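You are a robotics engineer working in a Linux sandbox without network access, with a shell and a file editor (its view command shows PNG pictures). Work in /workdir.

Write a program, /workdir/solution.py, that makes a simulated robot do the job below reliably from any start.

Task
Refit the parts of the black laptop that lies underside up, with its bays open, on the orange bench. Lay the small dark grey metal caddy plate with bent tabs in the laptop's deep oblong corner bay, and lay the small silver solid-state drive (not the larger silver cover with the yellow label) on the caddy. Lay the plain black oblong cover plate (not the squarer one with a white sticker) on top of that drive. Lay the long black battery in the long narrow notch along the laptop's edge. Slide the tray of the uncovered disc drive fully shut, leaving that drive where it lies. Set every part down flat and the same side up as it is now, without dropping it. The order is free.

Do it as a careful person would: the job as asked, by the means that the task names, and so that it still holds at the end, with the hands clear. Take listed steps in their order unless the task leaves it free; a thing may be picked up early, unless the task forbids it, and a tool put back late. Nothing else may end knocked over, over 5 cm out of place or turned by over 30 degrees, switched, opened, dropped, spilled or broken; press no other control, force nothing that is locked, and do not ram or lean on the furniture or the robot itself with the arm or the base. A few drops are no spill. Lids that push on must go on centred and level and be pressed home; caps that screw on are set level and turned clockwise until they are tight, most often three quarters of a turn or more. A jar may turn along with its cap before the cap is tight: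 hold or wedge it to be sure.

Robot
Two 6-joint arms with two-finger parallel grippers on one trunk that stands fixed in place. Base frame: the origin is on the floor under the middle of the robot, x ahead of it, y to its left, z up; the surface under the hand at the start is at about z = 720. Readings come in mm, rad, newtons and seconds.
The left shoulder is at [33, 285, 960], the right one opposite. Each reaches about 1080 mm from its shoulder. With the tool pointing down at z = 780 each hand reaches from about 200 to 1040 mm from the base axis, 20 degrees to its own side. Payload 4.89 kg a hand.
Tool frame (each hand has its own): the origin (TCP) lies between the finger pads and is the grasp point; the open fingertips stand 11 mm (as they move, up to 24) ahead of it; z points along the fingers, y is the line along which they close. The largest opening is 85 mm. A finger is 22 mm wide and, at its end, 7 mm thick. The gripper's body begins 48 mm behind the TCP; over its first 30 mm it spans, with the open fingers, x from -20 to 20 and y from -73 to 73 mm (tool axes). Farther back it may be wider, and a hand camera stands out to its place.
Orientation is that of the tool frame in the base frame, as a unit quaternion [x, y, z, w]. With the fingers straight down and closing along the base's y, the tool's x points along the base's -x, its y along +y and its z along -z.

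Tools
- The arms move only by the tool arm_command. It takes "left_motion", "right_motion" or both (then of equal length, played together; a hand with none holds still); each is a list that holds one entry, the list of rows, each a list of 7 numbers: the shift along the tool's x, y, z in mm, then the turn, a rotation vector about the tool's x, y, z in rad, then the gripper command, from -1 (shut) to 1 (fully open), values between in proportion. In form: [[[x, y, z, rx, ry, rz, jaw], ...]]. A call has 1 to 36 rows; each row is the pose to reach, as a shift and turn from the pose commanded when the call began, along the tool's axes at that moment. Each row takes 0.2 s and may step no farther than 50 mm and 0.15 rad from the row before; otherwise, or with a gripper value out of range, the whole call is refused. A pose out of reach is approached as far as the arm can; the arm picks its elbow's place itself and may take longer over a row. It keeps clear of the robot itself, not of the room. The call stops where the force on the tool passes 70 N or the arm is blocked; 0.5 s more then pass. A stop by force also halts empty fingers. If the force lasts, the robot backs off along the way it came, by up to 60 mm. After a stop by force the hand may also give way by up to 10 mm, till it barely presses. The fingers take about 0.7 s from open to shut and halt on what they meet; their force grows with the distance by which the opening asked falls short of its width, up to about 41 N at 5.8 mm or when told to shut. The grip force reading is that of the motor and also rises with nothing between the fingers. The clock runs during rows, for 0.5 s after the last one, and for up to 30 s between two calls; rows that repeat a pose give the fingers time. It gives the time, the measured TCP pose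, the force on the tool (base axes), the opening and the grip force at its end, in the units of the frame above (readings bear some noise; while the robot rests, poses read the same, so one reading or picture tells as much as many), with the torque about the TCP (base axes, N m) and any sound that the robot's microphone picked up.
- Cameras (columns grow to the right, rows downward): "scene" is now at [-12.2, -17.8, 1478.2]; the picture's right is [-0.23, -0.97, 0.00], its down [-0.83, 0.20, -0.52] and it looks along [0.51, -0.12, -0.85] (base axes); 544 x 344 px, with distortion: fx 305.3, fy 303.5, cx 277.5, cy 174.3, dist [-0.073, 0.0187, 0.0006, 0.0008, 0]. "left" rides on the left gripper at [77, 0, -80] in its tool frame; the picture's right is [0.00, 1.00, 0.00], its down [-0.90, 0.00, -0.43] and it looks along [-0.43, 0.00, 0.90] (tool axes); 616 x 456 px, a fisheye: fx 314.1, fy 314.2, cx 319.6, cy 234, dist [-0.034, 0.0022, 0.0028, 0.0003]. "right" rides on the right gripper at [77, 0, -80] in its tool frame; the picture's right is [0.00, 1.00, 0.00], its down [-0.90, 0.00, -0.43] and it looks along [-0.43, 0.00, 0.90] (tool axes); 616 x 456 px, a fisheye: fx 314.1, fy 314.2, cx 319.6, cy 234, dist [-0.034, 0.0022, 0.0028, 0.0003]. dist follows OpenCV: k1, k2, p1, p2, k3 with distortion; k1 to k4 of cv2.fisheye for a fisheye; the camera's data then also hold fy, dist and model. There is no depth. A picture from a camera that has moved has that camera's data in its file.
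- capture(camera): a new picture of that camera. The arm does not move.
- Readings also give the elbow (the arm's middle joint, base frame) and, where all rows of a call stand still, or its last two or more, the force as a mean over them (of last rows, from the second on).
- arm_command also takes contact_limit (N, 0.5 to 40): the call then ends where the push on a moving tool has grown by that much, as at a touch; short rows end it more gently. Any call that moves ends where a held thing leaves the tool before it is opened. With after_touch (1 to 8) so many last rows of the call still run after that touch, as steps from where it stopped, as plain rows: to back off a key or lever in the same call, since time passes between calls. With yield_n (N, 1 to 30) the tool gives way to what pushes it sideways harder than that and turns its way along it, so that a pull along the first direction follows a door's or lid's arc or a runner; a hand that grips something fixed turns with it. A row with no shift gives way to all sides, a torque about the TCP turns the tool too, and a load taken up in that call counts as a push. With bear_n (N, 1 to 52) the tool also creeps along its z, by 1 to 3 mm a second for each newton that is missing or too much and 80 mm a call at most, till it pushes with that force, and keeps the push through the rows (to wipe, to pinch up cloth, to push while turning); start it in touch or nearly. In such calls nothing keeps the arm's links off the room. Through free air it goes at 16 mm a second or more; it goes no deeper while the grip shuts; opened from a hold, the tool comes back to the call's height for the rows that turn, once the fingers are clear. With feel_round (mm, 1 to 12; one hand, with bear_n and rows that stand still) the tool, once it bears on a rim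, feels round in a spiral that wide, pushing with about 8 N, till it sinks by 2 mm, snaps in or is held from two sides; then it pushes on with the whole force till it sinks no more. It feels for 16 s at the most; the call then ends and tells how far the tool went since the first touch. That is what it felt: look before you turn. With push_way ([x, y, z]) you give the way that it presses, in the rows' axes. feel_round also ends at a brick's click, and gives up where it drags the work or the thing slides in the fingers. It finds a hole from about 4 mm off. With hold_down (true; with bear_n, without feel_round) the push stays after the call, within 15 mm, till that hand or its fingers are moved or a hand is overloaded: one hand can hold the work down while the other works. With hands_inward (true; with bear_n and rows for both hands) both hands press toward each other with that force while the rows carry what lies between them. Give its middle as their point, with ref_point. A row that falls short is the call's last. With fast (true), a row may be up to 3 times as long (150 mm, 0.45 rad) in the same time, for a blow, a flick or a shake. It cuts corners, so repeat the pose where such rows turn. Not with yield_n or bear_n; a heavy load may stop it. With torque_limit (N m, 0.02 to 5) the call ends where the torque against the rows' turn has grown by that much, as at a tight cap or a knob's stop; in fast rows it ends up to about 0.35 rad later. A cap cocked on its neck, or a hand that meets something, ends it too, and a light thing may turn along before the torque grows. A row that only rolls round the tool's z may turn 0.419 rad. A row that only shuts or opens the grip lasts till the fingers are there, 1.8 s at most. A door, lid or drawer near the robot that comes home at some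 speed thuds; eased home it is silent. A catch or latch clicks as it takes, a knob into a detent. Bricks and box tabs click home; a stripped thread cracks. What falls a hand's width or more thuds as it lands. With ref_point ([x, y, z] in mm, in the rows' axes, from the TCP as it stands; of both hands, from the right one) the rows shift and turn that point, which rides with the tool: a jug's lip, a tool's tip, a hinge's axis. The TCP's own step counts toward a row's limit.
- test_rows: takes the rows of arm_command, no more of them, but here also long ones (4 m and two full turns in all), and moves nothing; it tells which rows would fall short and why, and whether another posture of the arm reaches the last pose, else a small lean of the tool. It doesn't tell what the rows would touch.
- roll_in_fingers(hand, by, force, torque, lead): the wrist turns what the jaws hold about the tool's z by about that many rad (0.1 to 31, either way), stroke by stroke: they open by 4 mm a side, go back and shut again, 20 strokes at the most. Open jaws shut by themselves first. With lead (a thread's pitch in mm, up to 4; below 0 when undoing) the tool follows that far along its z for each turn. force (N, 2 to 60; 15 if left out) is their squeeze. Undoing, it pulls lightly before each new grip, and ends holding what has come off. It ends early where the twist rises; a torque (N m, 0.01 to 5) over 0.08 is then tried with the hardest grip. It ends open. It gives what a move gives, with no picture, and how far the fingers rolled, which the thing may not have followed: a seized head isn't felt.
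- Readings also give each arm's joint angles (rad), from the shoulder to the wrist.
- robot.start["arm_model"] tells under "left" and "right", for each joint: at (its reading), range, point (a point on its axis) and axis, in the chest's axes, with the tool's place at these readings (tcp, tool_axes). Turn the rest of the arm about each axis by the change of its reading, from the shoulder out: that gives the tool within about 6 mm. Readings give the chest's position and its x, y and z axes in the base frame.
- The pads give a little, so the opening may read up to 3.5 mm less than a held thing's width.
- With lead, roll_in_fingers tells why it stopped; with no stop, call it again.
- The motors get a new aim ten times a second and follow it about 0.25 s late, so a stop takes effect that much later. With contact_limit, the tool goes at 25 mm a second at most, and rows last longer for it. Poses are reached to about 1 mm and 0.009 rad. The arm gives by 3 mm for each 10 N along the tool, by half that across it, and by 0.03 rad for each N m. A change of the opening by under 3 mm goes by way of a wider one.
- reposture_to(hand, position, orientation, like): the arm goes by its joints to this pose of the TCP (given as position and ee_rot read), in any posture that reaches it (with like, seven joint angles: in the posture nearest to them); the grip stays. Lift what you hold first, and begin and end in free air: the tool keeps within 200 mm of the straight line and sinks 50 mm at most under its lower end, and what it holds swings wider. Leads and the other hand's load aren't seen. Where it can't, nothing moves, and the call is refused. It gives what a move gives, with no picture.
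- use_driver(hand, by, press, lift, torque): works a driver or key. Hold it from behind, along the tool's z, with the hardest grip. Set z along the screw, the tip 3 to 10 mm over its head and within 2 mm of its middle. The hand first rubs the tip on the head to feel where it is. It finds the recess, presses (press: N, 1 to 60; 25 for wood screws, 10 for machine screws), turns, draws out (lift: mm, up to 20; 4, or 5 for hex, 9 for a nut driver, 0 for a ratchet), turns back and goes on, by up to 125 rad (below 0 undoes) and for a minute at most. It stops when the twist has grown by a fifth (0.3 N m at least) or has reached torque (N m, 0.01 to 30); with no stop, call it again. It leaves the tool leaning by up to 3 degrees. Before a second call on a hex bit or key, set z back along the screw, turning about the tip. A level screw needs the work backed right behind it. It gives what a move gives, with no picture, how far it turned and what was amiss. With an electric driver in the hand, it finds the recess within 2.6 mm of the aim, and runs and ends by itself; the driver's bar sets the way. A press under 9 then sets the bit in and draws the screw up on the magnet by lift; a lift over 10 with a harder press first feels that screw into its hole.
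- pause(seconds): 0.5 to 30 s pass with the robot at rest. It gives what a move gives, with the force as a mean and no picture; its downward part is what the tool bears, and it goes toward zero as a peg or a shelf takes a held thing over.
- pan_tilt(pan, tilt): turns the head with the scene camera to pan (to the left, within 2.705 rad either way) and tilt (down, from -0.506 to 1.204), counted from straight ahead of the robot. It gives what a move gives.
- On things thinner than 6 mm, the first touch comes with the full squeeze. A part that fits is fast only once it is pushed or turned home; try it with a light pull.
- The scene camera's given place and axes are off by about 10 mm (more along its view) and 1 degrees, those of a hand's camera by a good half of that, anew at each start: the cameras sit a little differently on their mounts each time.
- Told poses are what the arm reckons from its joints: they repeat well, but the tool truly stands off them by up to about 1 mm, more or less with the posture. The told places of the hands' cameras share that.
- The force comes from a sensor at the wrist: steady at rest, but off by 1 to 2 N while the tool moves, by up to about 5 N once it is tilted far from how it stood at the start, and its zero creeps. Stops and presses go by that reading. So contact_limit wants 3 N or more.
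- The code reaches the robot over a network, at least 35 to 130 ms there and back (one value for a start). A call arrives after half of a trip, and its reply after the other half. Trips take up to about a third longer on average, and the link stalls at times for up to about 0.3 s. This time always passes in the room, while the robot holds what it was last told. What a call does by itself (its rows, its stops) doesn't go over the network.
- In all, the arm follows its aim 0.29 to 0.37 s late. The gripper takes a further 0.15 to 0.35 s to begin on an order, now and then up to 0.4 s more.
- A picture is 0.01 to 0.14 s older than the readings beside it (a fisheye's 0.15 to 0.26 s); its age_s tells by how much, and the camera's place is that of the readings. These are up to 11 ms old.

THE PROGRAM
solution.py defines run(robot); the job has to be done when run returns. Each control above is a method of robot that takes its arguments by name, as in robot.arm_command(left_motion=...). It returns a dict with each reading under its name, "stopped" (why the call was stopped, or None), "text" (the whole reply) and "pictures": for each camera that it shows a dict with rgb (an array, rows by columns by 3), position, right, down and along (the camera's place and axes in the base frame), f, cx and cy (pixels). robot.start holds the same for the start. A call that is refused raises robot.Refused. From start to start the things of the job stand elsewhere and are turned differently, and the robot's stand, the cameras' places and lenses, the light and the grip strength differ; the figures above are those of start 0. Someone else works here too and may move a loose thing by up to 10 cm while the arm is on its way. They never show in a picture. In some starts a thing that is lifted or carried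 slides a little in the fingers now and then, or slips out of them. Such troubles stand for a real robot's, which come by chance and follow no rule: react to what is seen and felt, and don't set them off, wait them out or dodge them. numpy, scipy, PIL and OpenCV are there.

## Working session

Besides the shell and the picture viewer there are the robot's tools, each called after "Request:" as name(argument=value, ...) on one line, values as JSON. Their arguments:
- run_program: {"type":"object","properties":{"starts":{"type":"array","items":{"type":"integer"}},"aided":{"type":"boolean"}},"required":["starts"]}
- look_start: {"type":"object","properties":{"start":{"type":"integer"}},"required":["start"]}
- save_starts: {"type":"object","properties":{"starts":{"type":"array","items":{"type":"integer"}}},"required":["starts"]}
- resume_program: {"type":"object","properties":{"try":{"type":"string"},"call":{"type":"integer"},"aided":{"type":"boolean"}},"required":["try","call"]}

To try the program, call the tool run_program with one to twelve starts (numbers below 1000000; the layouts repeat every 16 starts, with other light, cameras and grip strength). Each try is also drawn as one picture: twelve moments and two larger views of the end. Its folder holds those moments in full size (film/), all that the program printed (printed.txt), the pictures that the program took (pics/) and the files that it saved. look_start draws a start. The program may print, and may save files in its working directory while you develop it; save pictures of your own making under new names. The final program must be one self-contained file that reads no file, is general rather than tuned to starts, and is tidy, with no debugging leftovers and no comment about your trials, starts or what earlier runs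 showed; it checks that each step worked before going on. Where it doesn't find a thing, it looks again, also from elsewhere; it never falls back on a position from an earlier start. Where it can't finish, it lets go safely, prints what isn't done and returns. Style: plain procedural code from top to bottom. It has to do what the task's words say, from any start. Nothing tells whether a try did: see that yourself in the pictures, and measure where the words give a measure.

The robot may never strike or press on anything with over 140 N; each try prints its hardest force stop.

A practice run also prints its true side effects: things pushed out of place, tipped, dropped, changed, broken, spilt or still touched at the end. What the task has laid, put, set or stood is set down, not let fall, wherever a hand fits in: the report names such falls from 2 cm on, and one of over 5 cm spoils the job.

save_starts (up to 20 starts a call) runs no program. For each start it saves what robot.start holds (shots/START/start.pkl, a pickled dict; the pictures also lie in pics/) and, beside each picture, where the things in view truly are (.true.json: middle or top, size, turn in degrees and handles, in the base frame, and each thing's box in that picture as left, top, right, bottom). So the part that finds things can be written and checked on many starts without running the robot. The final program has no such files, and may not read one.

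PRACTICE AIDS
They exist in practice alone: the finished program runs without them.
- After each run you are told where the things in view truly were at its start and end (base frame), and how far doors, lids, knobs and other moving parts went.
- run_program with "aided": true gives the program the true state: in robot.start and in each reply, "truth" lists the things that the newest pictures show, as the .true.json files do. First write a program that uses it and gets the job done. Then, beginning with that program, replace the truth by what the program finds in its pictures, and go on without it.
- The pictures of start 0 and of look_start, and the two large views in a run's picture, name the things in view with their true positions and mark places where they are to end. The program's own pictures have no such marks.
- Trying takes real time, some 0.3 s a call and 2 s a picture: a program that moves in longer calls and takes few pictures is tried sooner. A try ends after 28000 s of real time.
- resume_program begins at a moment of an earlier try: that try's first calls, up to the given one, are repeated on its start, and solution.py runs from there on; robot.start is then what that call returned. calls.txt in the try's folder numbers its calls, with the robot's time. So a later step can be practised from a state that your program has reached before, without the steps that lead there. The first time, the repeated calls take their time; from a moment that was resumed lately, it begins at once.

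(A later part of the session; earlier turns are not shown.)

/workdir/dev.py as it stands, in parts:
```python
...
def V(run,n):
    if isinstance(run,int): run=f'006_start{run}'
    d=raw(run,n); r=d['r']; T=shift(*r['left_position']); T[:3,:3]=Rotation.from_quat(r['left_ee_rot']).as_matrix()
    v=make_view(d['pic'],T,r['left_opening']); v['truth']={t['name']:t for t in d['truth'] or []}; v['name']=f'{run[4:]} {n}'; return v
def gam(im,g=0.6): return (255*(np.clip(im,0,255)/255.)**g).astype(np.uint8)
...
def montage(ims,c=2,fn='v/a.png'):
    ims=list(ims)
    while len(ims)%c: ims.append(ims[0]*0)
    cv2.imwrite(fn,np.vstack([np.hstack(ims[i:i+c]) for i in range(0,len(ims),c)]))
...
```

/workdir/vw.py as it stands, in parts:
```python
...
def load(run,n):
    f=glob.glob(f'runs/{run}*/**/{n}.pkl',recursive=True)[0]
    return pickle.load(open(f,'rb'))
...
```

```bash
cd /workdir; wc -l *.py; cat main.py
```

```text
   49 ba.py
   62 bun.py
   25 dev.py
   41 geo.py
   31 kin.py
   64 lib0.py
   22 m2.py
   19 m3.py
    8 m4.py
  474 main.py
   30 mods.py
  264 per.py
    7 plan1.py
  138 proto.py
   82 solution.py
   41 sweep.py
   16 t1.py
   18 t10.py
   20 t11.py
   20 t12.py
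   22 t13.py
   20 t14.py
   23 t15.py
   20 t2.py
   23 t3.py
   26 t4.py
   15 t5.py
   25 t6.py
   31 t7.py
   33 t8.py
    5 t9.py
   19 tr.py
   13 vw.py
 1706 total
"""Refit a laptop's battery, caddy, solid-state drive and cover plate, and shut its disc tray.

Things are found by fitting edge models to pictures from the left hand's camera, whose mount is
first calibrated on the laptop. Heights are felt by touch. The left hand moves the parts and pushes
the tray while the right hand steadies the disc drive.

Lengths are in mm and angles in degrees. A pose is a 4 x 4 matrix, in the base frame unless said
otherwise. A thing's own frame has x along its length and z up, with z = 0 at its top.
"""
import math

import cv2
import numpy as np
from scipy.spatial.transform import Rotation

GAMMA = 2.2          # of the cameras
WIDE = 85.0          # the gripper's largest opening
SURE = 0.68          # agreement from which a model counts as found
PARK = (700, -400, 1120)
SURVEY = [(400, 170), (400, -170), (650, -200), (720, 60), (900, 40), (650, 300)]

MOUNT = np.zeros(6)  # correction of the left camera's place (mm) and axes (rad), in its own axes
STATE = {}           # the robot, its last readings and what is known of the bench


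class Trouble(Exception):
    """A step didn't work; it may be tried again."""


# ---------------------------------------------------------------- poses

def shift(x=0.0, y=0.0, z=0.0):
    pose = np.eye(4)
    pose[:3, 3] = x, y, z
    return pose


def turn(axis, degrees):
    pose = np.eye(4)
    pose[:3, :3] = Rotation.from_euler(axis, degrees, degrees=True).as_matrix()
    return pose


def nudge(six):
    """The pose made of a shift and a rotation vector (rad)."""
    pose = shift(*six[:3])
    pose[:3, :3] = Rotation.from_rotvec(six[3:6]).as_matrix()
    return pose


def between(a, b):
    """The shift and rotation vector (rad) that lead from pose a to pose b, in the axes of a."""
    step = np.linalg.inv(a) @ b
    return np.r_[step[:3, 3], Rotation.from_matrix(step[:3, :3]).as_rotvec()]


def apply(pose, points):
    return np.asarray(points, float) @ pose[:3, :3].T + pose[:3, 3]


def heading(pose):
    return math.degrees(math.atan2(pose[1, 0], pose[0, 0]))


def tilt(pose):
    return math.degrees(math.acos(min(1.0, pose[2, 2])))


def levelled(pose):
    return shift(*pose[:3, 3]) @ turn("z", heading(pose))


def at_height(pose, z):
    return shift(z=z - pose[2, 3]) @ pose


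def wrap(angle, middle=0.0, period=360.0):
    return (angle - middle + period / 2) % period + middle - period / 2


def pointing_down(position, yaw, lean=0.0):
    """A tool pose with the fingers down, their tips leaning toward the direction yaw."""
    return shift(*position) @ turn("z", yaw) @ turn("y", 180 - lean)


def tips(opening):
    """How far the fingertips stand ahead of the TCP."""
    return np.interp(opening, [0, 20, 40, 55, 70, 76, 81.3, 85.1], [23.5, 23.8, 22.4, 19.7, 15.9, 14.2, 12.4, 10.6])


# ---------------------------------------------------------------- what the things look like

def chain(corners, z, wall=0.0, sign=0):
    """Edges from corner to corner at height z, with the inside on their left and a wall of that
    depth under them. sign is 1 if the inside is the brighter side, -1 if the darker, 0 if either."""
    return [(np.r_[a, z], np.r_[b, z], wall, sign) for a, b in zip(corners, corners[1:])]


def patch(x0, x1, y0, y1, z, wall=0.0, sign=0):
    return chain([(x0, y0), (x1, y0), (x1, y1), (x0, y1), (x0, y0)], z, wall, sign)


def model(name, box, tone, edges, **handling):
    """A thing whose body fills box = (x0, x1, y0, y1, z0, z1), with samples along its edges."""
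    rows = []
    for a, b, wall, sign in edges:
        length = np.linalg.norm(b - a) - 2
        along = (b - a) / (length + 2)
        count = max(1, round(length / 4))
        rows += [[*(a + along * (1 + (k + 0.5) * length / count)), *along, length / count, wall, sign] for k in range(count)]
    rows = np.array(rows)
    return dict(handling, name=name, box=box, tone=tone, point=rows[:, :3], along=rows[:, 3:6],
                out=np.cross(rows[:, 3:6], [0, 0, 1]), length=rows[:, 6], wall=rows[:, 7], sign=rows[:, 8])


def corners_of(box):
    return np.array([[x, y, z] for x in box[:2] for y in box[2:4] for z in box[4:]], float)


# The laptop's origin is over the middle of the corner bay; the battery notch is on its -y side.
LAPTOP = model("laptop", (-66.5, 267, -179.6, 48.2, -32, 0), "grey", [
    *chain([(266, 48.2), (-66.5, 48.2), (-66.5, -88)], -0.3, 29),                       # outline
    *chain([(224, -179.4), (267, -179.4), (267, -108)], -0.5, 28),
    *chain([(-62, -179.3), (10, -179.3)], -0.5, 26),
    *chain([(30, -179.9), (205, -179.9)], -17.3),                                       # notch
    *chain([(221, -129.5), (16, -129.5)], 0.5, sign=-1),
    *chain([(-57.3, 39), (-57.3, -39)], 0, sign=-1),                                    # rims of the bays
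    *chain([(56.6, -41), (56.6, -106)], 0.5, sign=-1),
    *[edge for x in (-27.2, 2.8, 32.8)                                                  # pads in the bay
      for edge in chain([(x, 38), (x, 26.5), (x + 11.7, 26.5), (x + 11.7, 38)], -11.7, sign=1)],
    *patch(-49.2, -42.5, 18.6, 30.2, -8.6, sign=1), *patch(-55.2, -45.5, -5.5, 6.2, -3.5, sign=1),
    *patch(76.9, 81.7, 3.4, 19.2, -2.5, sign=1), *patch(87, 102.4, -30.4, -24, -2.8, sign=1),   # connectors
    *patch(58.9, 65.6, -32.5, -22.8, -3.5, sign=1),
    *patch(83.1, 93.4, -96.2, -44.3, -3.8, sign=1), *chain([(101.3, -37), (101.3, -98)], -4.8, sign=1),   # memory
    *patch(105.9, 111.7, -105.7, -34.8, -1.6, sign=1)])

# The tray slides along the drive's x, and their frames coincide when it is shut.
DRIVE = model("disc drive", (-64, 64, -64, 64, -11, 0), "grey", [
    *chain([(63, 63.9), (-38.3, 63.9), (-64.2, 39.5), (-64.2, -30.4), (-41.6, -64.8), (63, -64.8)], 0, sign=1),
    *patch(-55.3, -48.1, -22.8, 23.6, -5.3, sign=-1)])
TRAY = model("disc tray", (-39, 68.5, -61, 61, -11, 0), "grey", [
    *chain([(-20.3, 13.8), (-21.9, -8.8), (-5.8, -22.5), (13.8, -18.5), (55.3, 36.6), (31, 55.6), (-20.3, 13.8)], -3.6, sign=1),
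    *chain([(-39.1, 56), (-39.1, -58)], -7.7, sign=-1)])

# A part is gripped across its width with the fingertips at depth under its top. Its home is given in
# the laptop's frame, where the fingertips can sink no lower than rim. It may go in turned by any of flips.
BATTERY = model("battery", (-102, 102, -20.4, 27.1, -20, 0), "dark", [
    *chain([(-66, 20.4), (-101.8, 20.4), (-101.8, -20.4), (101.8, -20.4), (101.8, 20.4)], -1, 20),
    *chain([(95, 27.1), (-57, 27.1)], -6.5, 14), *patch(29.9, 80.2, -16.8, -4.7, -1, sign=1)],
    width=41, depth=5.5, home=(118.5, -159.3, 3), rim=-4, flips=[0])
CADDY = model("caddy", (-47.5, 47.5, -37, 37, -5.5, 0), "dark", [
    *chain([(-47, -37), (47, -37)], 0, 5.5), *chain([(47, 37), (-47, 37)], 0, 5.5), *chain([(47.4, -21), (47.4, 25)], 0),
    *chain([(-47.4, 37), (-47.4, 6)], 0), *chain([(-47.4, -6), (-47.4, -37)], 0), *chain([(-46, -28.3), (45, -28.3)], 0, sign=1),
    *patch(-54.3, -46.3, -5, 5, 0.2), *patch(46.3, 54.3, 26.2, 36.2, 0.2), *patch(46.3, 54.3, -32.2, -22.2, 0.2)],
    width=74, depth=5.5, home=(1, -0.4, -8), rim=0, flips=[0, 180])
SSD = model("solid-state drive", (-50, 50, -35, 35, -7, 0), "silver", [
    *chain([(49.8, 28), (49.8, 35), (-49.8, 35), (-49.8, -35), (49.8, -35), (49.8, -23)], 0, 7),
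    *chain([(45.1, -21), (45.1, 26)], 0), *patch(-39.3, 33.8, -24.6, 24.4, 0, sign=1)],
    width=70, depth=7, home=(1.5, -0.4, -1), rim=0, flips=[0, 180])
COVER = model("cover plate", (-72, 72, -38, 38, -3, 0), "dark", patch(-72.2, 72.2, -38.1, 38.1, 0, 2),
              width=76, depth=3, home=(18.5, -0.4, 2), rim=0, flips=[0, 180])


# ---------------------------------------------------------------- measuring in pictures

def make_view(picture, tool_pose, opening):
    told = shift(*picture["position"])
    u, _, vt = np.linalg.svd(np.array([picture["right"], picture["down"], picture["along"]], float).T)
    told[:3, :3] = u @ vt
    light = cv2.GaussianBlur((picture["rgb"].astype(np.float32) / 255) ** GAMMA, (0, 0), 0.6)
    return dict(picture, told=told, light=light, image=255 * light ** (1 / GAMMA), tool=tool_pose, opening=opening)


def eye(view, mount=MOUNT):
    return view["told"] @ nudge(mount)


def project(view, points, mount=MOUNT):
    """The pixels of points in a hand camera's fisheye picture."""
    q = apply(np.linalg.inv(eye(view, mount)), points)
    radius = np.hypot(q[..., 0], q[..., 1]) + 1e-9
    angle = np.arctan2(radius, q[..., 2])
    scale = angle * np.polyval([*view["dist"][3::-1], 1], np.minimum(angle, 1.5) ** 2) / radius
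    return np.stack([view["f"] * q[..., 0] * scale + view["cx"], view["fy"] * q[..., 1] * scale + view["cy"]], -1)


def sample(image, pixels, how=cv2.INTER_LINEAR):
    pixels = pixels.astype(np.float32)
    return cv2.remap(image, pixels[..., 0], pixels[..., 1], how)


def clear_mask(view, hidden_by=()):
    """Where a picture shows the room, and neither the gripper nor the given (thing, pose) pairs."""
    rows, columns = view["image"].shape[:2]
    mask = np.zeros((rows, columns), np.uint8)
    cv2.circle(mask, (columns // 2, rows // 2), int(0.49 * columns), 1, -1)
    mask[:3], mask[-22:] = 0, 0
    half, tip = view["opening"] / 2, tips(view["opening"])
    solids = [apply(pose, corners_of(thing["box"])) for thing, pose in hidden_by]
    for side in (-1, 1):
        pad = corners_of((-11, 11, side * half, side * (half + 8), tip - 38, tip))
        link = np.r_[corners_of((-14, 18, side * (half + 6), side * (half + 22), tip - 48, tip - 38)),
                     corners_of((-14, 18, side * 12, side * (half / 2 + 52), -80, -65))]
        solids += [apply(view["tool"], pad), apply(view["tool"], link)]
    for solid in solids:
        a, b = np.triu_indices(len(solid))
        hull = cv2.convexHull(project(view, (solid[a] + solid[b]) / 2).astype(np.int32))
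        cv2.fillConvexPoly(mask, hull, 0)
        cv2.polylines(mask, [hull], True, 0, 7)
    return mask


def match_edges(view, thing, pose, reach, mask):
    """For each sample of a thing's edges, the best edge in the picture within reach pixels across it."""
    point = thing["point"].copy()
    wall_seen = np.sum((between(pose, eye(view))[:3] - point) * thing["out"], 1) > 0
    point[:, 2] -= thing["wall"] * wall_seen
    middle, along, out = (project(view, apply(pose, point + step)) for step in (0, thing["along"], thing["out"]))
    along, out = along - middle, out - middle
    across = np.c_[-along[:, 1], along[:, 0]] / np.linalg.norm(along, axis=1)[:, None]
    across *= np.sign(np.sum(across * out, 1))[:, None]
    steps = np.arange(-reach - 1, reach + 1.01, 0.5)
    spots = middle[:, None] + across[:, None] * steps[:, None]
    stroke = (along * thing["length"][:, None])[:, None]
    profile = sum(sample(view["light"], spots + k * stroke, cv2.INTER_CUBIC) for k in (-0.4, -0.2, 0, 0.2, 0.4)) / 5
    slope = profile[:, :-2] - profile[:, 2:]
    sign = thing["sign"][:, None]
    strength = np.where(sign == 0, np.sqrt(np.mean(slope ** 2, 2)), sign * slope.mean(2))
    inner, offsets, rows = strength[:, 1:-1], steps[2:-2], np.arange(len(point))
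    peaks = (inner >= strength[:, :-2]) & (inner > strength[:, 2:])
    best = np.argmax(peaks * inner * np.exp(-(offsets / reach) ** 2), 1)
    before, top, after = (strength[rows, best + k] for k in range(3))
    contrast = 255 / GAMMA * top / np.maximum(profile[rows, best + 2].mean(1), 0.004) ** (1 - 1 / GAMMA)
    visible = sample(mask, middle[:, None], cv2.INTER_NEAREST)[:, 0] > 0
    found = visible & peaks[rows, best] & (contrast > 1.5)
    offset = found * (offsets[best] + 0.25 * (after - before) / np.maximum(2 * top - before - after, 1e-9))
    return dict(view=view, point=point, pixel=middle + across * offset[:, None], across=across, offset=offset,
                visible=visible, weight=found * contrast / (np.abs(contrast) + 6))


def solve(matches, pose, prior, slack, scale):
    """Robust least squares for a pose, drawn toward prior as tightly as the six numbers of slack say.
    With twelve numbers, the last six are the slack of the camera's mount, which is corrected too."""
    def misfit(x):
        mount = x[6:] if len(x) > 6 else MOUNT
        return np.concatenate([np.sum((project(m["view"], apply(prior @ nudge(x), m["point"]), mount) - m["pixel"]) * m["across"], 1)
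                               for m in matches])

    unit = np.resize([1, 1, 1, *np.radians([1, 1, 1])], len(slack))
    stiffness = (unit * slack) ** -2
    weight = np.concatenate([m["weight"] for m in matches])
    x = np.r_[between(prior, pose), MOUNT][:len(slack)]
    for soften in (3, 2, 1, 1):
        error = misfit(x)
        jacobian = np.array([misfit(x + step) - error for step in np.diag(0.01 * unit)]) / (0.01 * unit[:, None])
        weighted = jacobian * weight / (1 + (error / (scale * soften)) ** 2) ** 2
        x -= np.linalg.solve(weighted @ jacobian.T + np.diag(stiffness), weighted @ error + stiffness * x)
    if len(x) > 6:
        MOUNT[:] = x[6:]
    return prior @ nudge(x)


def likeness(colours, tone):
    """From 0 to 1, how well colours suit a thing that is "dark", "silver" or any "grey"."""
    high, low = colours.max(-1), colours.min(-1)
    grey = np.clip((0.45 - (high - low) / (high + 25)) / 0.2, 0, 1)
    return grey * np.clip(dict(grey=1, dark=(190 - low) / 50, silver=(low - 70) / 50)[tone], 0, 1)


def agreement(view, thing, pose, mask):
    """From 0 to 1, how well a picture bears out a thing's colour and its edges on every side."""
    match = match_edges(view, thing, pose, 4, mask)
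    good = np.minimum(2 * match["weight"], 1) * np.exp(-(match["offset"] / 0.8) ** 4)
    side = np.round(np.arctan2(thing["out"][:, 1], thing["out"][:, 0]) / (np.pi / 2)).astype(int) % 4
    edges = np.prod((np.bincount(side, good) + 1) / (np.bincount(side, match["visible"]) + 2)) ** 0.25
    x0, x1, y0, y1 = thing["box"][:4]
    x, y = np.meshgrid(np.linspace(x0 + 8, x1 - 8, 12), np.linspace(y0 + 8, y1 - 8, 8))
    pixels = project(view, apply(pose, np.dstack([x, y, 0 * x])))
    clear = sample(mask, pixels, cv2.INTER_NEAREST)
    colour = np.sum(likeness(sample(view["image"], pixels), thing["tone"]) * clear) / max(clear.sum(), 1)
    return edges * min(1.0, colour / 0.7)


def fit(views, thing, pose, slack, hidden_by=(), reaches=(8, 5, 3, 2)):
    """Fit a thing to the edges in some pictures, starting from pose. Gives its pose and the agreement."""
    masks = [clear_mask(view, hidden_by) for view in views]
    prior = pose
    for reach in reaches:
        matches = [match_edges(view, thing, pose, reach, mask) for view, mask in zip(views, masks)]
        pose = solve(matches, pose, prior, slack, reach / 2.5)
    return pose, min(agreement(view, thing, pose, mask) for view, mask in zip(views, masks))


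def best_of(fits):
    return max(fits, key=lambda pair: pair[1])


def candidates(view, thing, centre, radius, yaws, cell):
    """The likeliest level poses of a thing within radius of centre, by matching its edges and its
    colour in the picture as seen from straight above, with pixels of size cell."""
    half = int(np.linalg.norm(corners_of(thing["box"])[:, :2], axis=1).max() / cell) + 6
    span = np.arange(-int(radius / cell) - half, int(radius / cell) + half + 1) * cell
    x, y = np.meshgrid(span, span)
    pixels = project(view, np.dstack([x, y, 0 * x]) + centre)
    clear = cv2.erode(sample(clear_mask(view), pixels, cv2.INTER_NEAREST), np.ones((3, 3)))
    top = sample(view["image"], pixels)
    gx, gy = (cv2.Sobel(np.sqrt(top + 4), -1, k, 1 - k) for k in (1, 0))
    power = np.sum(gx ** 2 + gy ** 2, 2) + 20
    maps = np.dstack([np.sum(gx ** 2 - gy ** 2, 2) / power, np.sum(2 * gx * gy, 2) / power, likeness(top, thing["tone"]) - 0.5])
    maps = cv2.GaussianBlur((maps * clear[..., None]).astype(np.float32), (0, 0), 0.8)
    x0, x1, y0, y1 = thing["box"][:4]
    grid = np.dstack(np.meshgrid(*[np.arange(-half, half + 1) * cell] * 2))
    best = np.full((len(span) - 2 * half,) * 2, -1.0)
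    best_yaw = np.zeros_like(best)
    for yaw in yaws:
        spin = turn("z", yaw)[:2, :2]
        template = np.zeros((2 * half + 1, 2 * half + 1, 3), np.float32)
        column, row = np.round(thing["point"][:, :2] @ spin.T / cell).astype(int).T + half
        double = 2 * (np.arctan2(thing["out"][:, 1], thing["out"][:, 0]) + math.radians(yaw))
        np.add.at(template, (row, column), np.c_[np.cos(double), np.sin(double), 0 * double] / len(double))
        u, v = np.moveaxis(grid @ spin, 2, 0)
        outside = np.maximum.reduce([x0 - u, u - x1, y0 - v, v - y1])
        body, surround = outside < -2, (outside > 2) & (outside < 10)
        template[..., 2] = body / body.sum() - 0.6 * surround / surround.sum()
        score = cv2.matchTemplate(maps, template, cv2.TM_CCORR)
        best_yaw[score > best] = yaw
        best = np.maximum(best, score)
    poses = []
    for _ in range(4):
        row, column = np.unravel_index(np.argmax(best), best.shape)
        poses.append(shift(span[column + half], span[row + half]) @ shift(*centre) @ turn("z", best_yaw[row, column]))
        cv2.circle(best, (int(column), int(row)), 5, -1.0, -1)
    return poses


def locate(view, thing, centre, radius, yaws=range(0, 360, 4), slack=(5, 5, 5, 4, 4, 3)):
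    """Search a picture for a thing within radius of centre. Gives its pose and the agreement."""
    poses = candidates(view, thing, np.array(centre, float), radius, yaws, 1.5 + radius / 200)
    if "home" in thing:     # the parts' outlines look much the same from either end
        poses += [pose @ turn("z", 180) for pose in poses]
    return best_of(fit([view], thing, pose, slack) for pose in poses)


# ---------------------------------------------------------------- moving

def tool(hand):
    pose = shift(*STATE["reading"][hand + "_position"])
    pose[:3, :3] = Rotation.from_quat(STATE["reading"][hand + "_ee_rot"]).as_matrix()
    return pose


def gap():
    return STATE["reading"]["left_opening"]


def outward(position):
    """The direction in which the left arm stretches to a place; its wrist turns best about this yaw."""
    x, y = np.subtract(position[:2], STATE["arm_base"])
    return math.degrees(math.atan2(y, x))


def wrist_yaw(pose):
    return wrap(math.degrees(math.atan2(-pose[0, 1], pose[1, 1])), outward(pose[:3, 3]) + 10)


def reachable(goal):
    row = [*map(float, between(tool("left"), goal)), 1.0]
    return "short" not in STATE["robot"].test_rows(left_motion=[[row]])["text"]


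def drive_to(hand, goal, step, **options):
    """Go straight to goal in rows of step mm at most. Gives why the hand stopped early, or None."""
    start = tool(hand)
    way = between(start, goal)
    count = math.ceil(max(np.linalg.norm(way[:3]) / step, np.linalg.norm(way[3:]) / 0.13, 1))
    legs = math.ceil(count / 32)
    count = math.ceil(count / legs)
    for leg in range(1, legs + 1):
        rest = between(tool(hand), start @ nudge(way * leg / legs))
        rows = [[*map(float, rest * min(k / count, 1)), STATE["jaw"][hand]] for k in range(1, count + 3)]
        STATE["reading"] = STATE["robot"].arm_command(**{hand + "_motion": [rows]}, **options)
        if STATE["reading"]["stopped"]:
            return STATE["reading"]["stopped"]
    return None


def move(hand, goal, step=42.0, exact=False):
    """Move through free air; a long swing of the wrist goes the way round that its range allows."""
    start = tool(hand)
    swing = wrist_yaw(goal) - wrist_yaw(start)
    stops = [goal, goal] if exact else [goal]
    if hand == "left" and abs(swing) > 150:
        stops.insert(0, shift(*(goal[:3, 3] - start[:3, 3]) / 2) @ turned(start, swing / 2))
    for stop in stops:
        stopped = drive_to(hand, stop, step)
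        if stopped:
            raise Trouble(stopped)


def turned(pose, degrees):
    """A pose turned about the vertical through itself."""
    return shift(*pose[:3, 3]) @ turn("z", degrees) @ shift(*-pose[:3, 3]) @ pose


def touch(hand, goal, step=0.8, force=3):
    """Creep toward goal. Tells whether something was met on the way."""
    return drive_to(hand, goal, step, contact_limit=force) is not None


def set_jaw(hand, opening):
    jaw = float(np.clip(2 * opening / WIDE - 1, -1, 1))
    if jaw != STATE["jaw"][hand]:
        STATE["jaw"][hand] = jaw
        STATE["reading"] = STATE["robot"].arm_command(**{hand + "_motion": [[[0.0] * 6 + [jaw]] * 4]})


def rise(hand, z):
    if tool(hand)[2, 3] < z - 3:
        move(hand, at_height(tool(hand), z), step=25)


def travel(hand, goal, opening):
    """Take an empty hand to goal at a height that clears what lies on the bench."""
    safe = STATE["bench"] + 100
    rise(hand, safe)
    set_jaw(hand, opening)
    move(hand, at_height(goal, max(goal[2, 3], safe)))
    if goal[2, 3] < safe:
        move(hand, goal, step=25)


def feel_top(hand, spot):
    """Set the shut fingertips on a surface near the tool pose spot. Gives the height at which they met it."""
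    above = spot @ shift(z=-tips(0))
    travel(hand, shift(z=25) @ above, 0)
    if touch(hand, shift(z=6) @ above, step=2.5) or touch(hand, shift(z=-8) @ above):
        return (tool(hand) @ shift(z=tips(0)))[2, 3]
    raise Trouble("the fingers met nothing")


def snap():
    return make_view(STATE["robot"].capture(camera="left")["pictures"]["left"], tool("left"), gap())


def look(target, distance, yaw, lean=0.0):
    """A picture of target from that distance; the hand leans further where the arm is too short."""
    for more in (0, 12, 24, 36):
        goal = pointing_down((0, 0, 0), yaw, min(lean + more, 25))
        camera = goal @ STATE["camera"]
        goal[:3, 3] = target - camera[:3, 3] - distance * camera[:3, 2]
        if reachable(goal):
            break
    travel("left", goal, WIDE)
    return snap()


# ---------------------------------------------------------------- finding things

def sightings(thing, heights):
    """Places where a thing may be, with the picture: first as last seen, then from new rounds over the bench."""
    for lap in range(3):
        if lap:
            STATE["survey"] = []
        found = []
        for x, y in SURVEY:
            if lap:
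                spot = np.array([x + 30 * (lap - 1), y, STATE["bench"]])
                STATE["survey"].append((spot, look(spot, 460 - 80 * lap, 25 - 30 * lap, -15)))
            found += [(*locate(view, thing, spot + [0, 0, z], 240), view) for spot, view in STATE["survey"][-1:] for z in heights]
        yield from found


def find_laptop():
    pass
```

```bash
cd /workdir; cat proto.py; cat t6.py; cat dev.py
```

```text
import numpy as np, cv2, pickle, math
from scipy.spatial.transform import Rotation as Rot
DOWN = np.diag([-1.0, 1.0, -1.0])
S = {}
def rz(a): return Rot.from_euler('z', a, degrees=True).as_matrix()
def ry(a): return Rot.from_euler('y', a, degrees=True).as_matrix()
def rx(a): return Rot.from_euler('x', a, degrees=True).as_matrix()
def init(robot):
    S['robot']=robot; S['r']=robot.start
    for h in ('left','right'):
        S[h]=dict(p=np.array(robot.start[h+'_position'],float),R=Rot.from_quat(robot.start[h+'_ee_rot']).as_matrix(),g=min(1,robot.start[h+'_opening']/42.5-1))
def meas(h):
    r=S['r']; return np.array(r[h+'_position'],float),Rot.from_quat(r[h+'_ee_rot']).as_matrix()
def move(h,p=None,R=None,g=None,step=45,turn=0.14,hold=0,**kw):
    c=S[h]
    p=c['p'] if p is None else np.array(p,float); R=c['R'] if R is None else R; g=c['g'] if g is None else g
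    while True:
        P,Q=meas(h)
        d=Q.T@(p-P); w=Rot.from_matrix(Q.T@R).as_rotvec()
        n=max(1,int(math.ceil(max(np.linalg.norm(d)/step,np.linalg.norm(w)/turn))))
        m=min(n,36-hold)
        rows=[[*(d*k/n),*(w*k/n),g] for k in range(1,m+1)]
        rows=[[float(x) for x in r] for r in rows]
        if m==n: rows+= [rows[-1]]*hold
        r=S['robot'].arm_command(**{h+'_motion':[rows]},**kw); S['r']=r
        c['p'],c['R'],c['g']=p,R,g
        if r['stopped']:
            c['p'],c['R']=meas(h); return r
        if m==n: return r
def err(h):
    P,Q=meas(h); c=S[h]
    return (P-c['p']).round(1),np.degrees(Rot.from_matrix(Q@c['R'].T).as_rotvec()).round(2)
def snap(cam,name):
    r=S['robot'].capture(camera=cam)
    pic=r['pictures'][cam]
    pickle.dump(dict(pic=pic,truth=r.get('truth'),r={k:v for k,v in S['r'].items() if k not in('pictures','truth','arm_model')}),open(name+'.pkl','wb'))
    return pic
def T(name,r=None):
    for t in (r or S['robot'].start)['truth']:
        if t['name']==name: return t
def campose(target,dist,yaw=0,pitch=0):
    """tool pose so that the camera is dist from target looking at it; pitch 0 = camera straight down"""
    R=rz(yaw)@ry(25.5-pitch)@DOWN
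    al=R@np.array([-0.4305,0,0.9026])
    cam=np.array(target)-al*dist
    return cam-R@np.array([77,0,-80.]),R
def jaw(w): return float(np.clip(w/42.5-1,-1,1))
def touch(h,vec,lim=3,step=1.0,**kw):
    r=move(h,meas(h)[0]+vec,step=step,contact_limit=lim,**kw)
    return r
def st(h,tag=''):
    r=S['r']; print(tag,r['time_s'],r[h+'_position'],'F',r[h+'_force'],'M',r[h+'_moment'],'o',r[h+'_opening'],r[h+'_gripper_force'],(r['stopped'] or '')[:75])
def tt(*names):
    r=S['robot'].capture(camera='scene')
    for t in r['truth']:
        if t['name'] in names: print('   T',{k:v for k,v in t.items() if k not in('size','box')})

def tips(w): return float(np.interp(w,[0,20,40,55,70,76,81.3,85.1],[23.5,23.8,22.4,19.7,15.9,14.2,12.4,10.6]))
def goto(h,p,R=None,g=None):
    move(h,p,R,g,hold=1); return move(h,hold=1)
def yawto(h,p,yaw,lean=0):
    P,Q=meas(h); cur=np.degrees(np.arctan2(Q[1,1],Q[0,1]))-90
    if abs(yaw-cur)>150: move(h,(P+p)/2,rz((cur+yaw)/2)@DOWN)
    return move(h,p,rz(yaw)@ry(-lean)@DOWN)
def wrap(a,c,per=360): return (a-c+per/2)%per-per/2+c
NAMES=('disk caddy','solid-state drive','service cover','laptop battery','disc drive','opened laptop')
KNOWN={}
class Spy:
    def __init__(s,robot): s.robot=robot; s.start=robot.start; s.n=0; s.see(robot.start)
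    def see(s,r):
        for t in r.get('truth',[]):
            if t['name'] in NAMES:
                k=(t['centre'],t['yaw'],t['tilt'])
                if t['name'] not in KNOWN or k!=tuple(KNOWN[t['name']][x] for x in('centre','yaw','tilt')):
                    P=np.array(r['left_position']);Q=Rot.from_quat(r['left_ee_rot']).as_matrix()
                    print('   T',s.n,r['time_s'],t['name'],*k,'inhand',(Q.T@(t['centre']-P)).round(1),r['left_opening'])
            KNOWN[t['name']]=t
    def __getattr__(s,n):
        def f(**kw):
            r=getattr(s.robot,n)(**kw); s.n+=1; s.see(r)
            if r.get('stopped') and 'as much as was asked' not in r['stopped']: print('STOP',s.n,r['stopped'])
            for k in r:
                if 'sound' in k or 'heard' in k: print('SOUND',s.n,k,r[k])
            return r
        return f
def look(h,nm,t,d,yaw,pitch):
    p,R=campose(t,d,yaw,pitch); yawto(h,p,yaw,pitch-25.5); move(h,hold=1); snap(h,nm)
def pick(h,name,tag,w,z0,lean=0,lift=0.2,pre=7):
    t=KNOWN[name]; yaw=wrap(t['yaw']+90,-50,180)
    look(h,tag+'_far',t['centre'],200,yaw,25.5+lean)
    t=KNOWN[name]; yaw=wrap(t['yaw']+90,yaw,180);c=np.array(t['centre'])
    R=rz(yaw)@ry(-lean)@DOWN
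    ext=11*abs(np.sin(np.radians(lean)))
    base=np.r_[c[:2],z0+ext]-R[:,2]*tips(w+pre)
    goto(h,base+[0,0,25],R,jaw(w+pre)); snap(h,tag+'_near')
    move(h,base+[0,0,8])
    touch(h,[0,0,-16],step=0.8); print('   tipz',meas(h)[0][2]-base[2]+z0)
    move(h,meas(h)[0]-R[:,2]*(tips(w-1)-tips(w+pre))+[0,0,lift],R,hold=1)
    move(h,g=-1,hold=5); st(h,'shut')
    move(h,meas(h)[0]+[0,0,10],R,step=3); move(h,np.r_[meas(h)[0][:2],800],step=15,hold=1); st(h,'lifted'); snap(h,tag+'_held')
def run(robot):
    robot=Spy(robot); init(robot)
    h='left'
    bay=np.array(T('laptop disk bay')['top']); EU=rz(5)[:,1]; EV=rz(5)[:,0]
    def L(u,v,z): p=bay+u*EU+v*EV; p[2]=z; return p
    r=move('right',[450,-620,1050])
    snap('scene','scene')
    look(h,'ov1',[400,150,720],380,0,5)
    look(h,'ov2',[400,-150,720],380,-30,10)
    look(h,'cal0',L(100,70,750),330,5,20)
    look(h,'cal1',L(100,50,750),210,95,25)
    look(h,'cal2',L(120,110,750),180,5,35)
    look(h,'cal3',L(140,70,750),210,-85,25)
    look(h,'cal4',L(40,10,750),150,-85,15)
    pick(h,'disk caddy','cad',74,720)
    yawto(h,L(0,0,800),-85); goto(h,L(0,0,790)); snap(h,'cad_over'); move(h,L(0,0,774))
    touch(h,[0,0,-16],step=0.8); st(h,'touch')
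    move(h,g=jaw(80),hold=4); move(h,L(0,0,830),step=15); look(h,'cad_done',L(0,0,745),160,-85,15)
    pick(h,'solid-state drive','ssd',70,742,lean=22,lift=2,pre=10)
    R=rz(-85)@ry(-26)@DOWN
    move(h,L(0,0,800)-R[:,2]*16,R); goto(h,L(0,0,780)-R[:,2]*16); snap(h,'ssd_over'); move(h,L(0,0,766)-R[:,2]*16)
    touch(h,[0,0,-20],step=0.8); st(h,'touch')
    move(h,g=jaw(78),hold=4); move(h,L(0,0,830),step=15); look(h,'ssd_done',L(0,0,745),160,-85,15)
    pick(h,'service cover','cov',76,720)
    yawto(h,L(18,0,800),-85); goto(h,L(18,0,790)); snap(h,'cov_over'); move(h,L(18,0,774))
    touch(h,[0,0,-16],step=0.8); st(h,'touch')
    move(h,g=jaw(82),hold=4); move(h,L(0,0,830),step=15); look(h,'cov_done',L(20,0,750),170,-85,15)
    t=KNOWN['laptop battery']; y=wrap(t['yaw'],-40,180)
    look(h,'bat_far',t['centre'],220,y,20)
    t=KNOWN['laptop battery']; y=wrap(t['yaw'],y,180); flip=wrap(y-t['yaw'],0)
    c=np.array(t['centre'])+rz(t['yaw'])@[0,-4,0]; R=rz(y)@DOWN
    goto(h,np.r_[c[:2],790],R,jaw(60)); snap(h,'bat_near'); goto(h,np.r_[c[:2],734.7+22.3],R,jaw(60)); move(h,g=-1,hold=5); st(h,'shut')
    move(h,np.r_[c[:2],820],step=10,hold=1); st(h,'lifted'); snap(h,'bat_held')
    y=wrap(95+flip,0)
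    yawto(h,L(118,158.5,820),y); goto(h,L(118,158.5,800)); snap(h,'bat_over')
    touch(h,[0,0,-33],step=0.95); st(h,'touch')
    move(h,g=jaw(45),hold=4); move(h,L(118,159,830),step=10); look(h,'bat_done',L(118,155,750),200,y,20)
    look(h,'end',L(100,70,750),270,5,20)
from dev import *
from mods import *
import time
def calibrate(vs,verbose=True):
    per.MOUNT[:]=0; ms=[]; pose=None
    for v in vs:
        if pose is None: c=candidates(v,LAPTOP,np.array([680,0,752.]),250,range(0,360,3),cell=3)
        else: c=candidates(v,LAPTOP,pose[:3,3],30,heading(pose)+np.array([-2,0,2]),cell=1.5,count=3)
        fs=[fit([v],LAPTOP,x[0],[10,10,10,1,1,3],reaches=(10,6,4,2)) for x in c]
        p,q=max(fs,key=lambda a:a[1])
        if verbose: print('  ',P(p),[round(float(f[1]),2) for f in fs],[round(float(x[1]),2) for x in c])
        ms.append(match_edges(v,LAPTOP,p,2,clear_mask(v)))
        if pose is None: level=shift(*p[:3,3])@turn('z',heading(p)); pose=p
        for k in (10,2): pose=solve(ms,pose,level,[30,30,30,0.1,0.1,3],k,[8,8,8,1,1,1])
    return fit(vs,LAPTOP,shift(*pose[:3,3])@turn('z',heading(pose)),[30,30,30,0.1,0.1,3],reaches=(3,2),mount_slack=[8,8,8,1,1,1])
if __name__=='__main__':
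  out={}
  for s in range(16,24):
    t=time.time(); vs=[V(s,f'cal{i}') for i in range(5)]
    p,q=calibrate(vs,s in(16,22))
    print(s,vs[0]['truth']['laptop disk bay']['top'],P(p),round(q,2),per.MOUNT[:3],per.MOUNT[3:]*1000,round(time.time()-t,1))
    out[s]=(per.MOUNT.copy(),p)
  p,q=calibrate([V('003_start0',n) for n in 'lap1 lap2 bay bay2 bay3 bay4 bbay bbay2 bbay3 bbay4'.split()],False)
  print(0,P(p),round(q,2),per.MOUNT[:3],per.MOUNT[3:]*1000); out[0]=(per.MOUNT.copy(),p)
  pickle.dump(out,open('cal.pkl','wb'))
import pickle,glob,cv2,numpy as np
from scipy.spatial.transform import Rotation
import per
from per import *
np.set_printoptions(precision=2,suppress=True,linewidth=160)
def raw(run,n): return pickle.load(open(glob.glob(f'runs/{run}/{n}.pkl')[0],'rb'))
def V(run,n):
    if isinstance(run,int): run=f'006_start{run}'
    d=raw(run,n); r=d['r']; T=shift(*r['left_position']); T[:3,:3]=Rotation.from_quat(r['left_ee_rot']).as_matrix()
    v=make_view(d['pic'],T,r['left_opening']); v['truth']={t['name']:t for t in d['truth'] or []}; v['name']=f'{run[4:]} {n}'; return v
def gam(im,g=0.6): return (255*(np.clip(im,0,255)/255.)**g).astype(np.uint8)
def overlay(v,items,sc=1.5,mask=None,reach=2):
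    im=cv2.resize(gam(v['rgb'][...,::-1]),None,fx=sc,fy=sc,interpolation=cv2.INTER_CUBIC)
    mask=clear_mask(v) if mask is None else mask
    cs,_=cv2.findContours(cv2.resize(mask,None,fx=sc,fy=sc),cv2.RETR_LIST,cv2.CHAIN_APPROX_NONE); cv2.drawContours(im,cs,-1,(255,128,0),1)
    for th,pose in items:
        m=match_edges(v,th,pose,reach,mask); p=project(v,apply(pose,m['point']))
        for q,o,w,vis in zip(p,m['offset'],m['weight'],m['visible']):
            if vis: cv2.circle(im,tuple((((q+0.5)*sc-0.5)*8).astype(int)),10,(0,255,0) if w>0 and abs(o)<1 else (0,0,255),-1,cv2.LINE_AA,3)
    cv2.putText(im,v.get('name',''),(5,20),0,0.6,(0,255,255),2); return im
def montage(ims,c=2,fn='v/a.png'):
    ims=list(ims)
    while len(ims)%c: ims.append(ims[0]*0)
    cv2.imwrite(fn,np.vstack([np.hstack(ims[i:i+c]) for i in range(0,len(ims),c)]))
def P(p): return np.r_[p[:3,3],heading(p),tilt(p)]
```

```bash
cd /workdir; cat per.py | sed -n 1,264p | grep -n "def " ; ls runs; ls runs/006_start16 | head -60; cat start0/pics/000_scene.true.json 2>/dev/null | head -c 3500; ls start0 start0/pics; ls shots 2>/dev/null
```

```text
13:def shift(x=0.0, y=0.0, z=0.0):
19:def turn(axis, degrees):
25:def nudge(six):
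32:def between(a, b):
38:def apply(pose, points):
42:def heading(pose):
46:def tilt(pose):
50:def wrap(angle, middle=0.0, period=360.0):
54:def tips(opening):
61:def line(a, b, z, wall=0.0, sign=0):
67:def ring(corners, z, wall=0.0, sign=0):
71:def patch(x0, x1, y0, y1, z, wall=0.0, sign=0):
75:def model(box, tone, edges, spacing=4.0):
90:def corners_of(box):
96:def make_view(picture, tool, opening):
104:def eye(view, mount=None):
108:def project(view, points, mount=None):
117:def sample(image, pixels, how=cv2.INTER_LINEAR):
122:def clear_mask(view, hidden_by=()):
143:def match_edges(view, thing, pose, reach, mask):
174:def misfit(matches, pose, mount):
179:def solve(matches, pose, prior, slack, scale, mount_slack=None):
197:def fit(views, thing, pose, slack, hidden_by=(), reaches=(7, 4, 3, 2), mount_slack=None):
207:def agreement(view, thing, pose, mask):
221:def likeness(colours, tone):
229:def candidates(view, thing, centre, radius, yaws, cell=2.0, hidden_by=(), count=4):
002_start0
003_start0
004_start1
005_start1
006_start16
006_start17
006_start18
006_start19
006_start20
006_start21
006_start22
006_start23
007_start18
bat_done.pkl
bat_far.pkl
bat_held.pkl
bat_near.pkl
bat_over.pkl
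cad_done.pkl
cad_far.pkl
cad_held.pkl
cad_near.pkl
cad_over.pkl
cal0.pkl
cal1.pkl
cal2.pkl
cal3.pkl
cal4.pkl
calls.txt
cov_done.pkl
cov_far.pkl
cov_held.pkl
cov_near.pkl
cov_over.pkl
end.pkl
film
film.png
ov1.pkl
ov2.pkl
pics
printed.txt
scene.pkl
solution.py
ssd_done.pkl
ssd_far.pkl
ssd_held.pkl
ssd_near.pkl
ssd_over.pkl
start0:
pics

start0/pics:
000_left.json
000_left.png
000_right.json
000_right.png
000_scene.json
000_scene.png
0
1
10
11
12
13
14
15
2
3
4
5
6
7
8
9
```

View /workdir/start0/pics/000_scene.png

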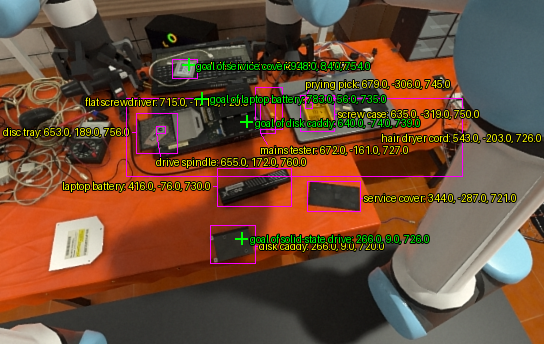

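```bash
cd /workdir; cat > t16.py <<'E'
from dev import *
ims=[]
for s,n in [(16,'ov1'),(16,'ov2'),(16,'cal0'),(16,'ssd_far'),(16,'end'),(16,'cal2')]:
    v=V(s,n); im=gam(v['rgb'][...,::-1],0.8).copy(); cv2.putText(im,n,(5,20),0,0.6,(0,255,255),2); ims.append(im)
montage(ims,3)
E
python t16.py; python - <<'E'
import json,glob,numpy as np
for s in range(16):
    T={}
    for f in glob.glob(f'/workdir/shots/{s}/pics/*.true.json'):
        d=json.load(open(f))
        d=d if isinstance(d,list) else d.get('things',d)
        for t in d: T[t['name']]=t
    def g(n):
        t=T.get(n)
        if not t: return '-'
        c=t.get('centre') or t.get('top')
        return '%d,%d,%d/%s'%(*c,t.get('yaw'))
    print(s,*[n[:7]+':'+g(n) for n in ('laptop disk bay','disk caddy','solid-state drive','service cover','laptop battery','disc drive')])
E
```

```text
0 laptop :640,-74,739/-85.0 disk ca:266,9,720/3.0 solid-s:948,83,747/-103.0 service:344,-287,721/160.0 laptop :416,-76,730/98.0 disc dr:-
1 laptop :590,-124,739/-85.0 disk ca:274,15,723/-127.0 solid-s:898,33,747/-103.0 service:375,-348,721/-60.0 laptop :380,-63,730/-90.0 disc dr:-
2 laptop :640,-74,739/-85.0 disk ca:350,262,723/-89.0 solid-s:948,83,747/-103.0 service:286,-199,721/152.0 laptop :399,-225,730/-93.0 disc dr:-
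3 laptop :640,-124,739/-85.0 disk ca:311,162,723/142.0 solid-s:948,33,747/-103.0 service:309,-298,721/102.0 laptop :382,-120,730/-176.0 disc dr:-
4 laptop :590,-74,739/-85.0 disk ca:276,124,723/5.0 solid-s:898,83,747/-103.0 service:345,-319,721/86.0 laptop :366,-146,730/-49.0 disc dr:-
5 laptop :640,-74,739/-85.0 disk ca:375,67,723/-32.0 solid-s:948,83,747/-103.0 service:406,-286,721/96.0 laptop :334,-99,730/-159.0 disc dr:-
6 laptop :640,-74,739/-85.0 disk ca:311,77,723/152.0 solid-s:948,83,747/-103.0 service:434,-315,721/-149.0 laptop :448,-27,730/104.0 disc dr:-
7 laptop :590,-74,739/-85.0 disk ca:375,216,723/-58.0 solid-s:898,83,747/-103.0 service:347,-267,721/1.0 laptop :346,-93,730/-166.0 disc dr:610,110,758/-85.0
8 laptop :640,-74,739/-85.0 disk ca:280,64,723/-73.0 solid-s:948,83,747/-103.0 service:436,-313,721/158.0 laptop :426,7,730/-81.0 disc dr:-
9 laptop :640,-74,739/-85.0 disk ca:316,269,723/-15.0 solid-s:948,83,747/-103.0 service:369,-281,721/132.0 laptop :329,-24,730/132.0 disc dr:-
10 laptop :640,-74,739/-85.0 disk ca:403,255,723/141.0 solid-s:948,83,747/-103.0 service:331,-308,721/65.0 laptop :355,-72,730/-45.0 disc dr:-
11 laptop :640,-124,739/-85.0 disk ca:351,143,723/-55.0 solid-s:948,33,747/-103.0 service:381,-306,721/86.0 laptop :399,-166,730/-129.0 disc dr:-
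12 laptop :690,-24,739/-85.0 disk ca:441,214,723/11.0 solid-s:998,133,747/-103.0 service:355,-281,721/112.0 laptop :452,13,730/-50.0 disc dr:710,160,758/-85.0
13 laptop :690,-24,739/-85.0 disk ca:346,213,723/70.0 solid-s:998,133,747/-103.0 service:350,-269,721/-21.0 laptop :457,-101,730/-40.0 disc dr:-
14 laptop :640,-74,739/-85.0 disk ca:335,131,723/20.0 solid-s:948,83,747/-103.0 service:297,-296,721/178.0 laptop :453,-89,730/-95.0 disc dr:-
15 laptop :640,-74,739/-85.0 disk ca:268,274,720/-177.0 solid-s:948,83,747/-103.0 service:375,-284,721/-121.0 laptop :454,-20,730/-85.0 disc dr:-
```

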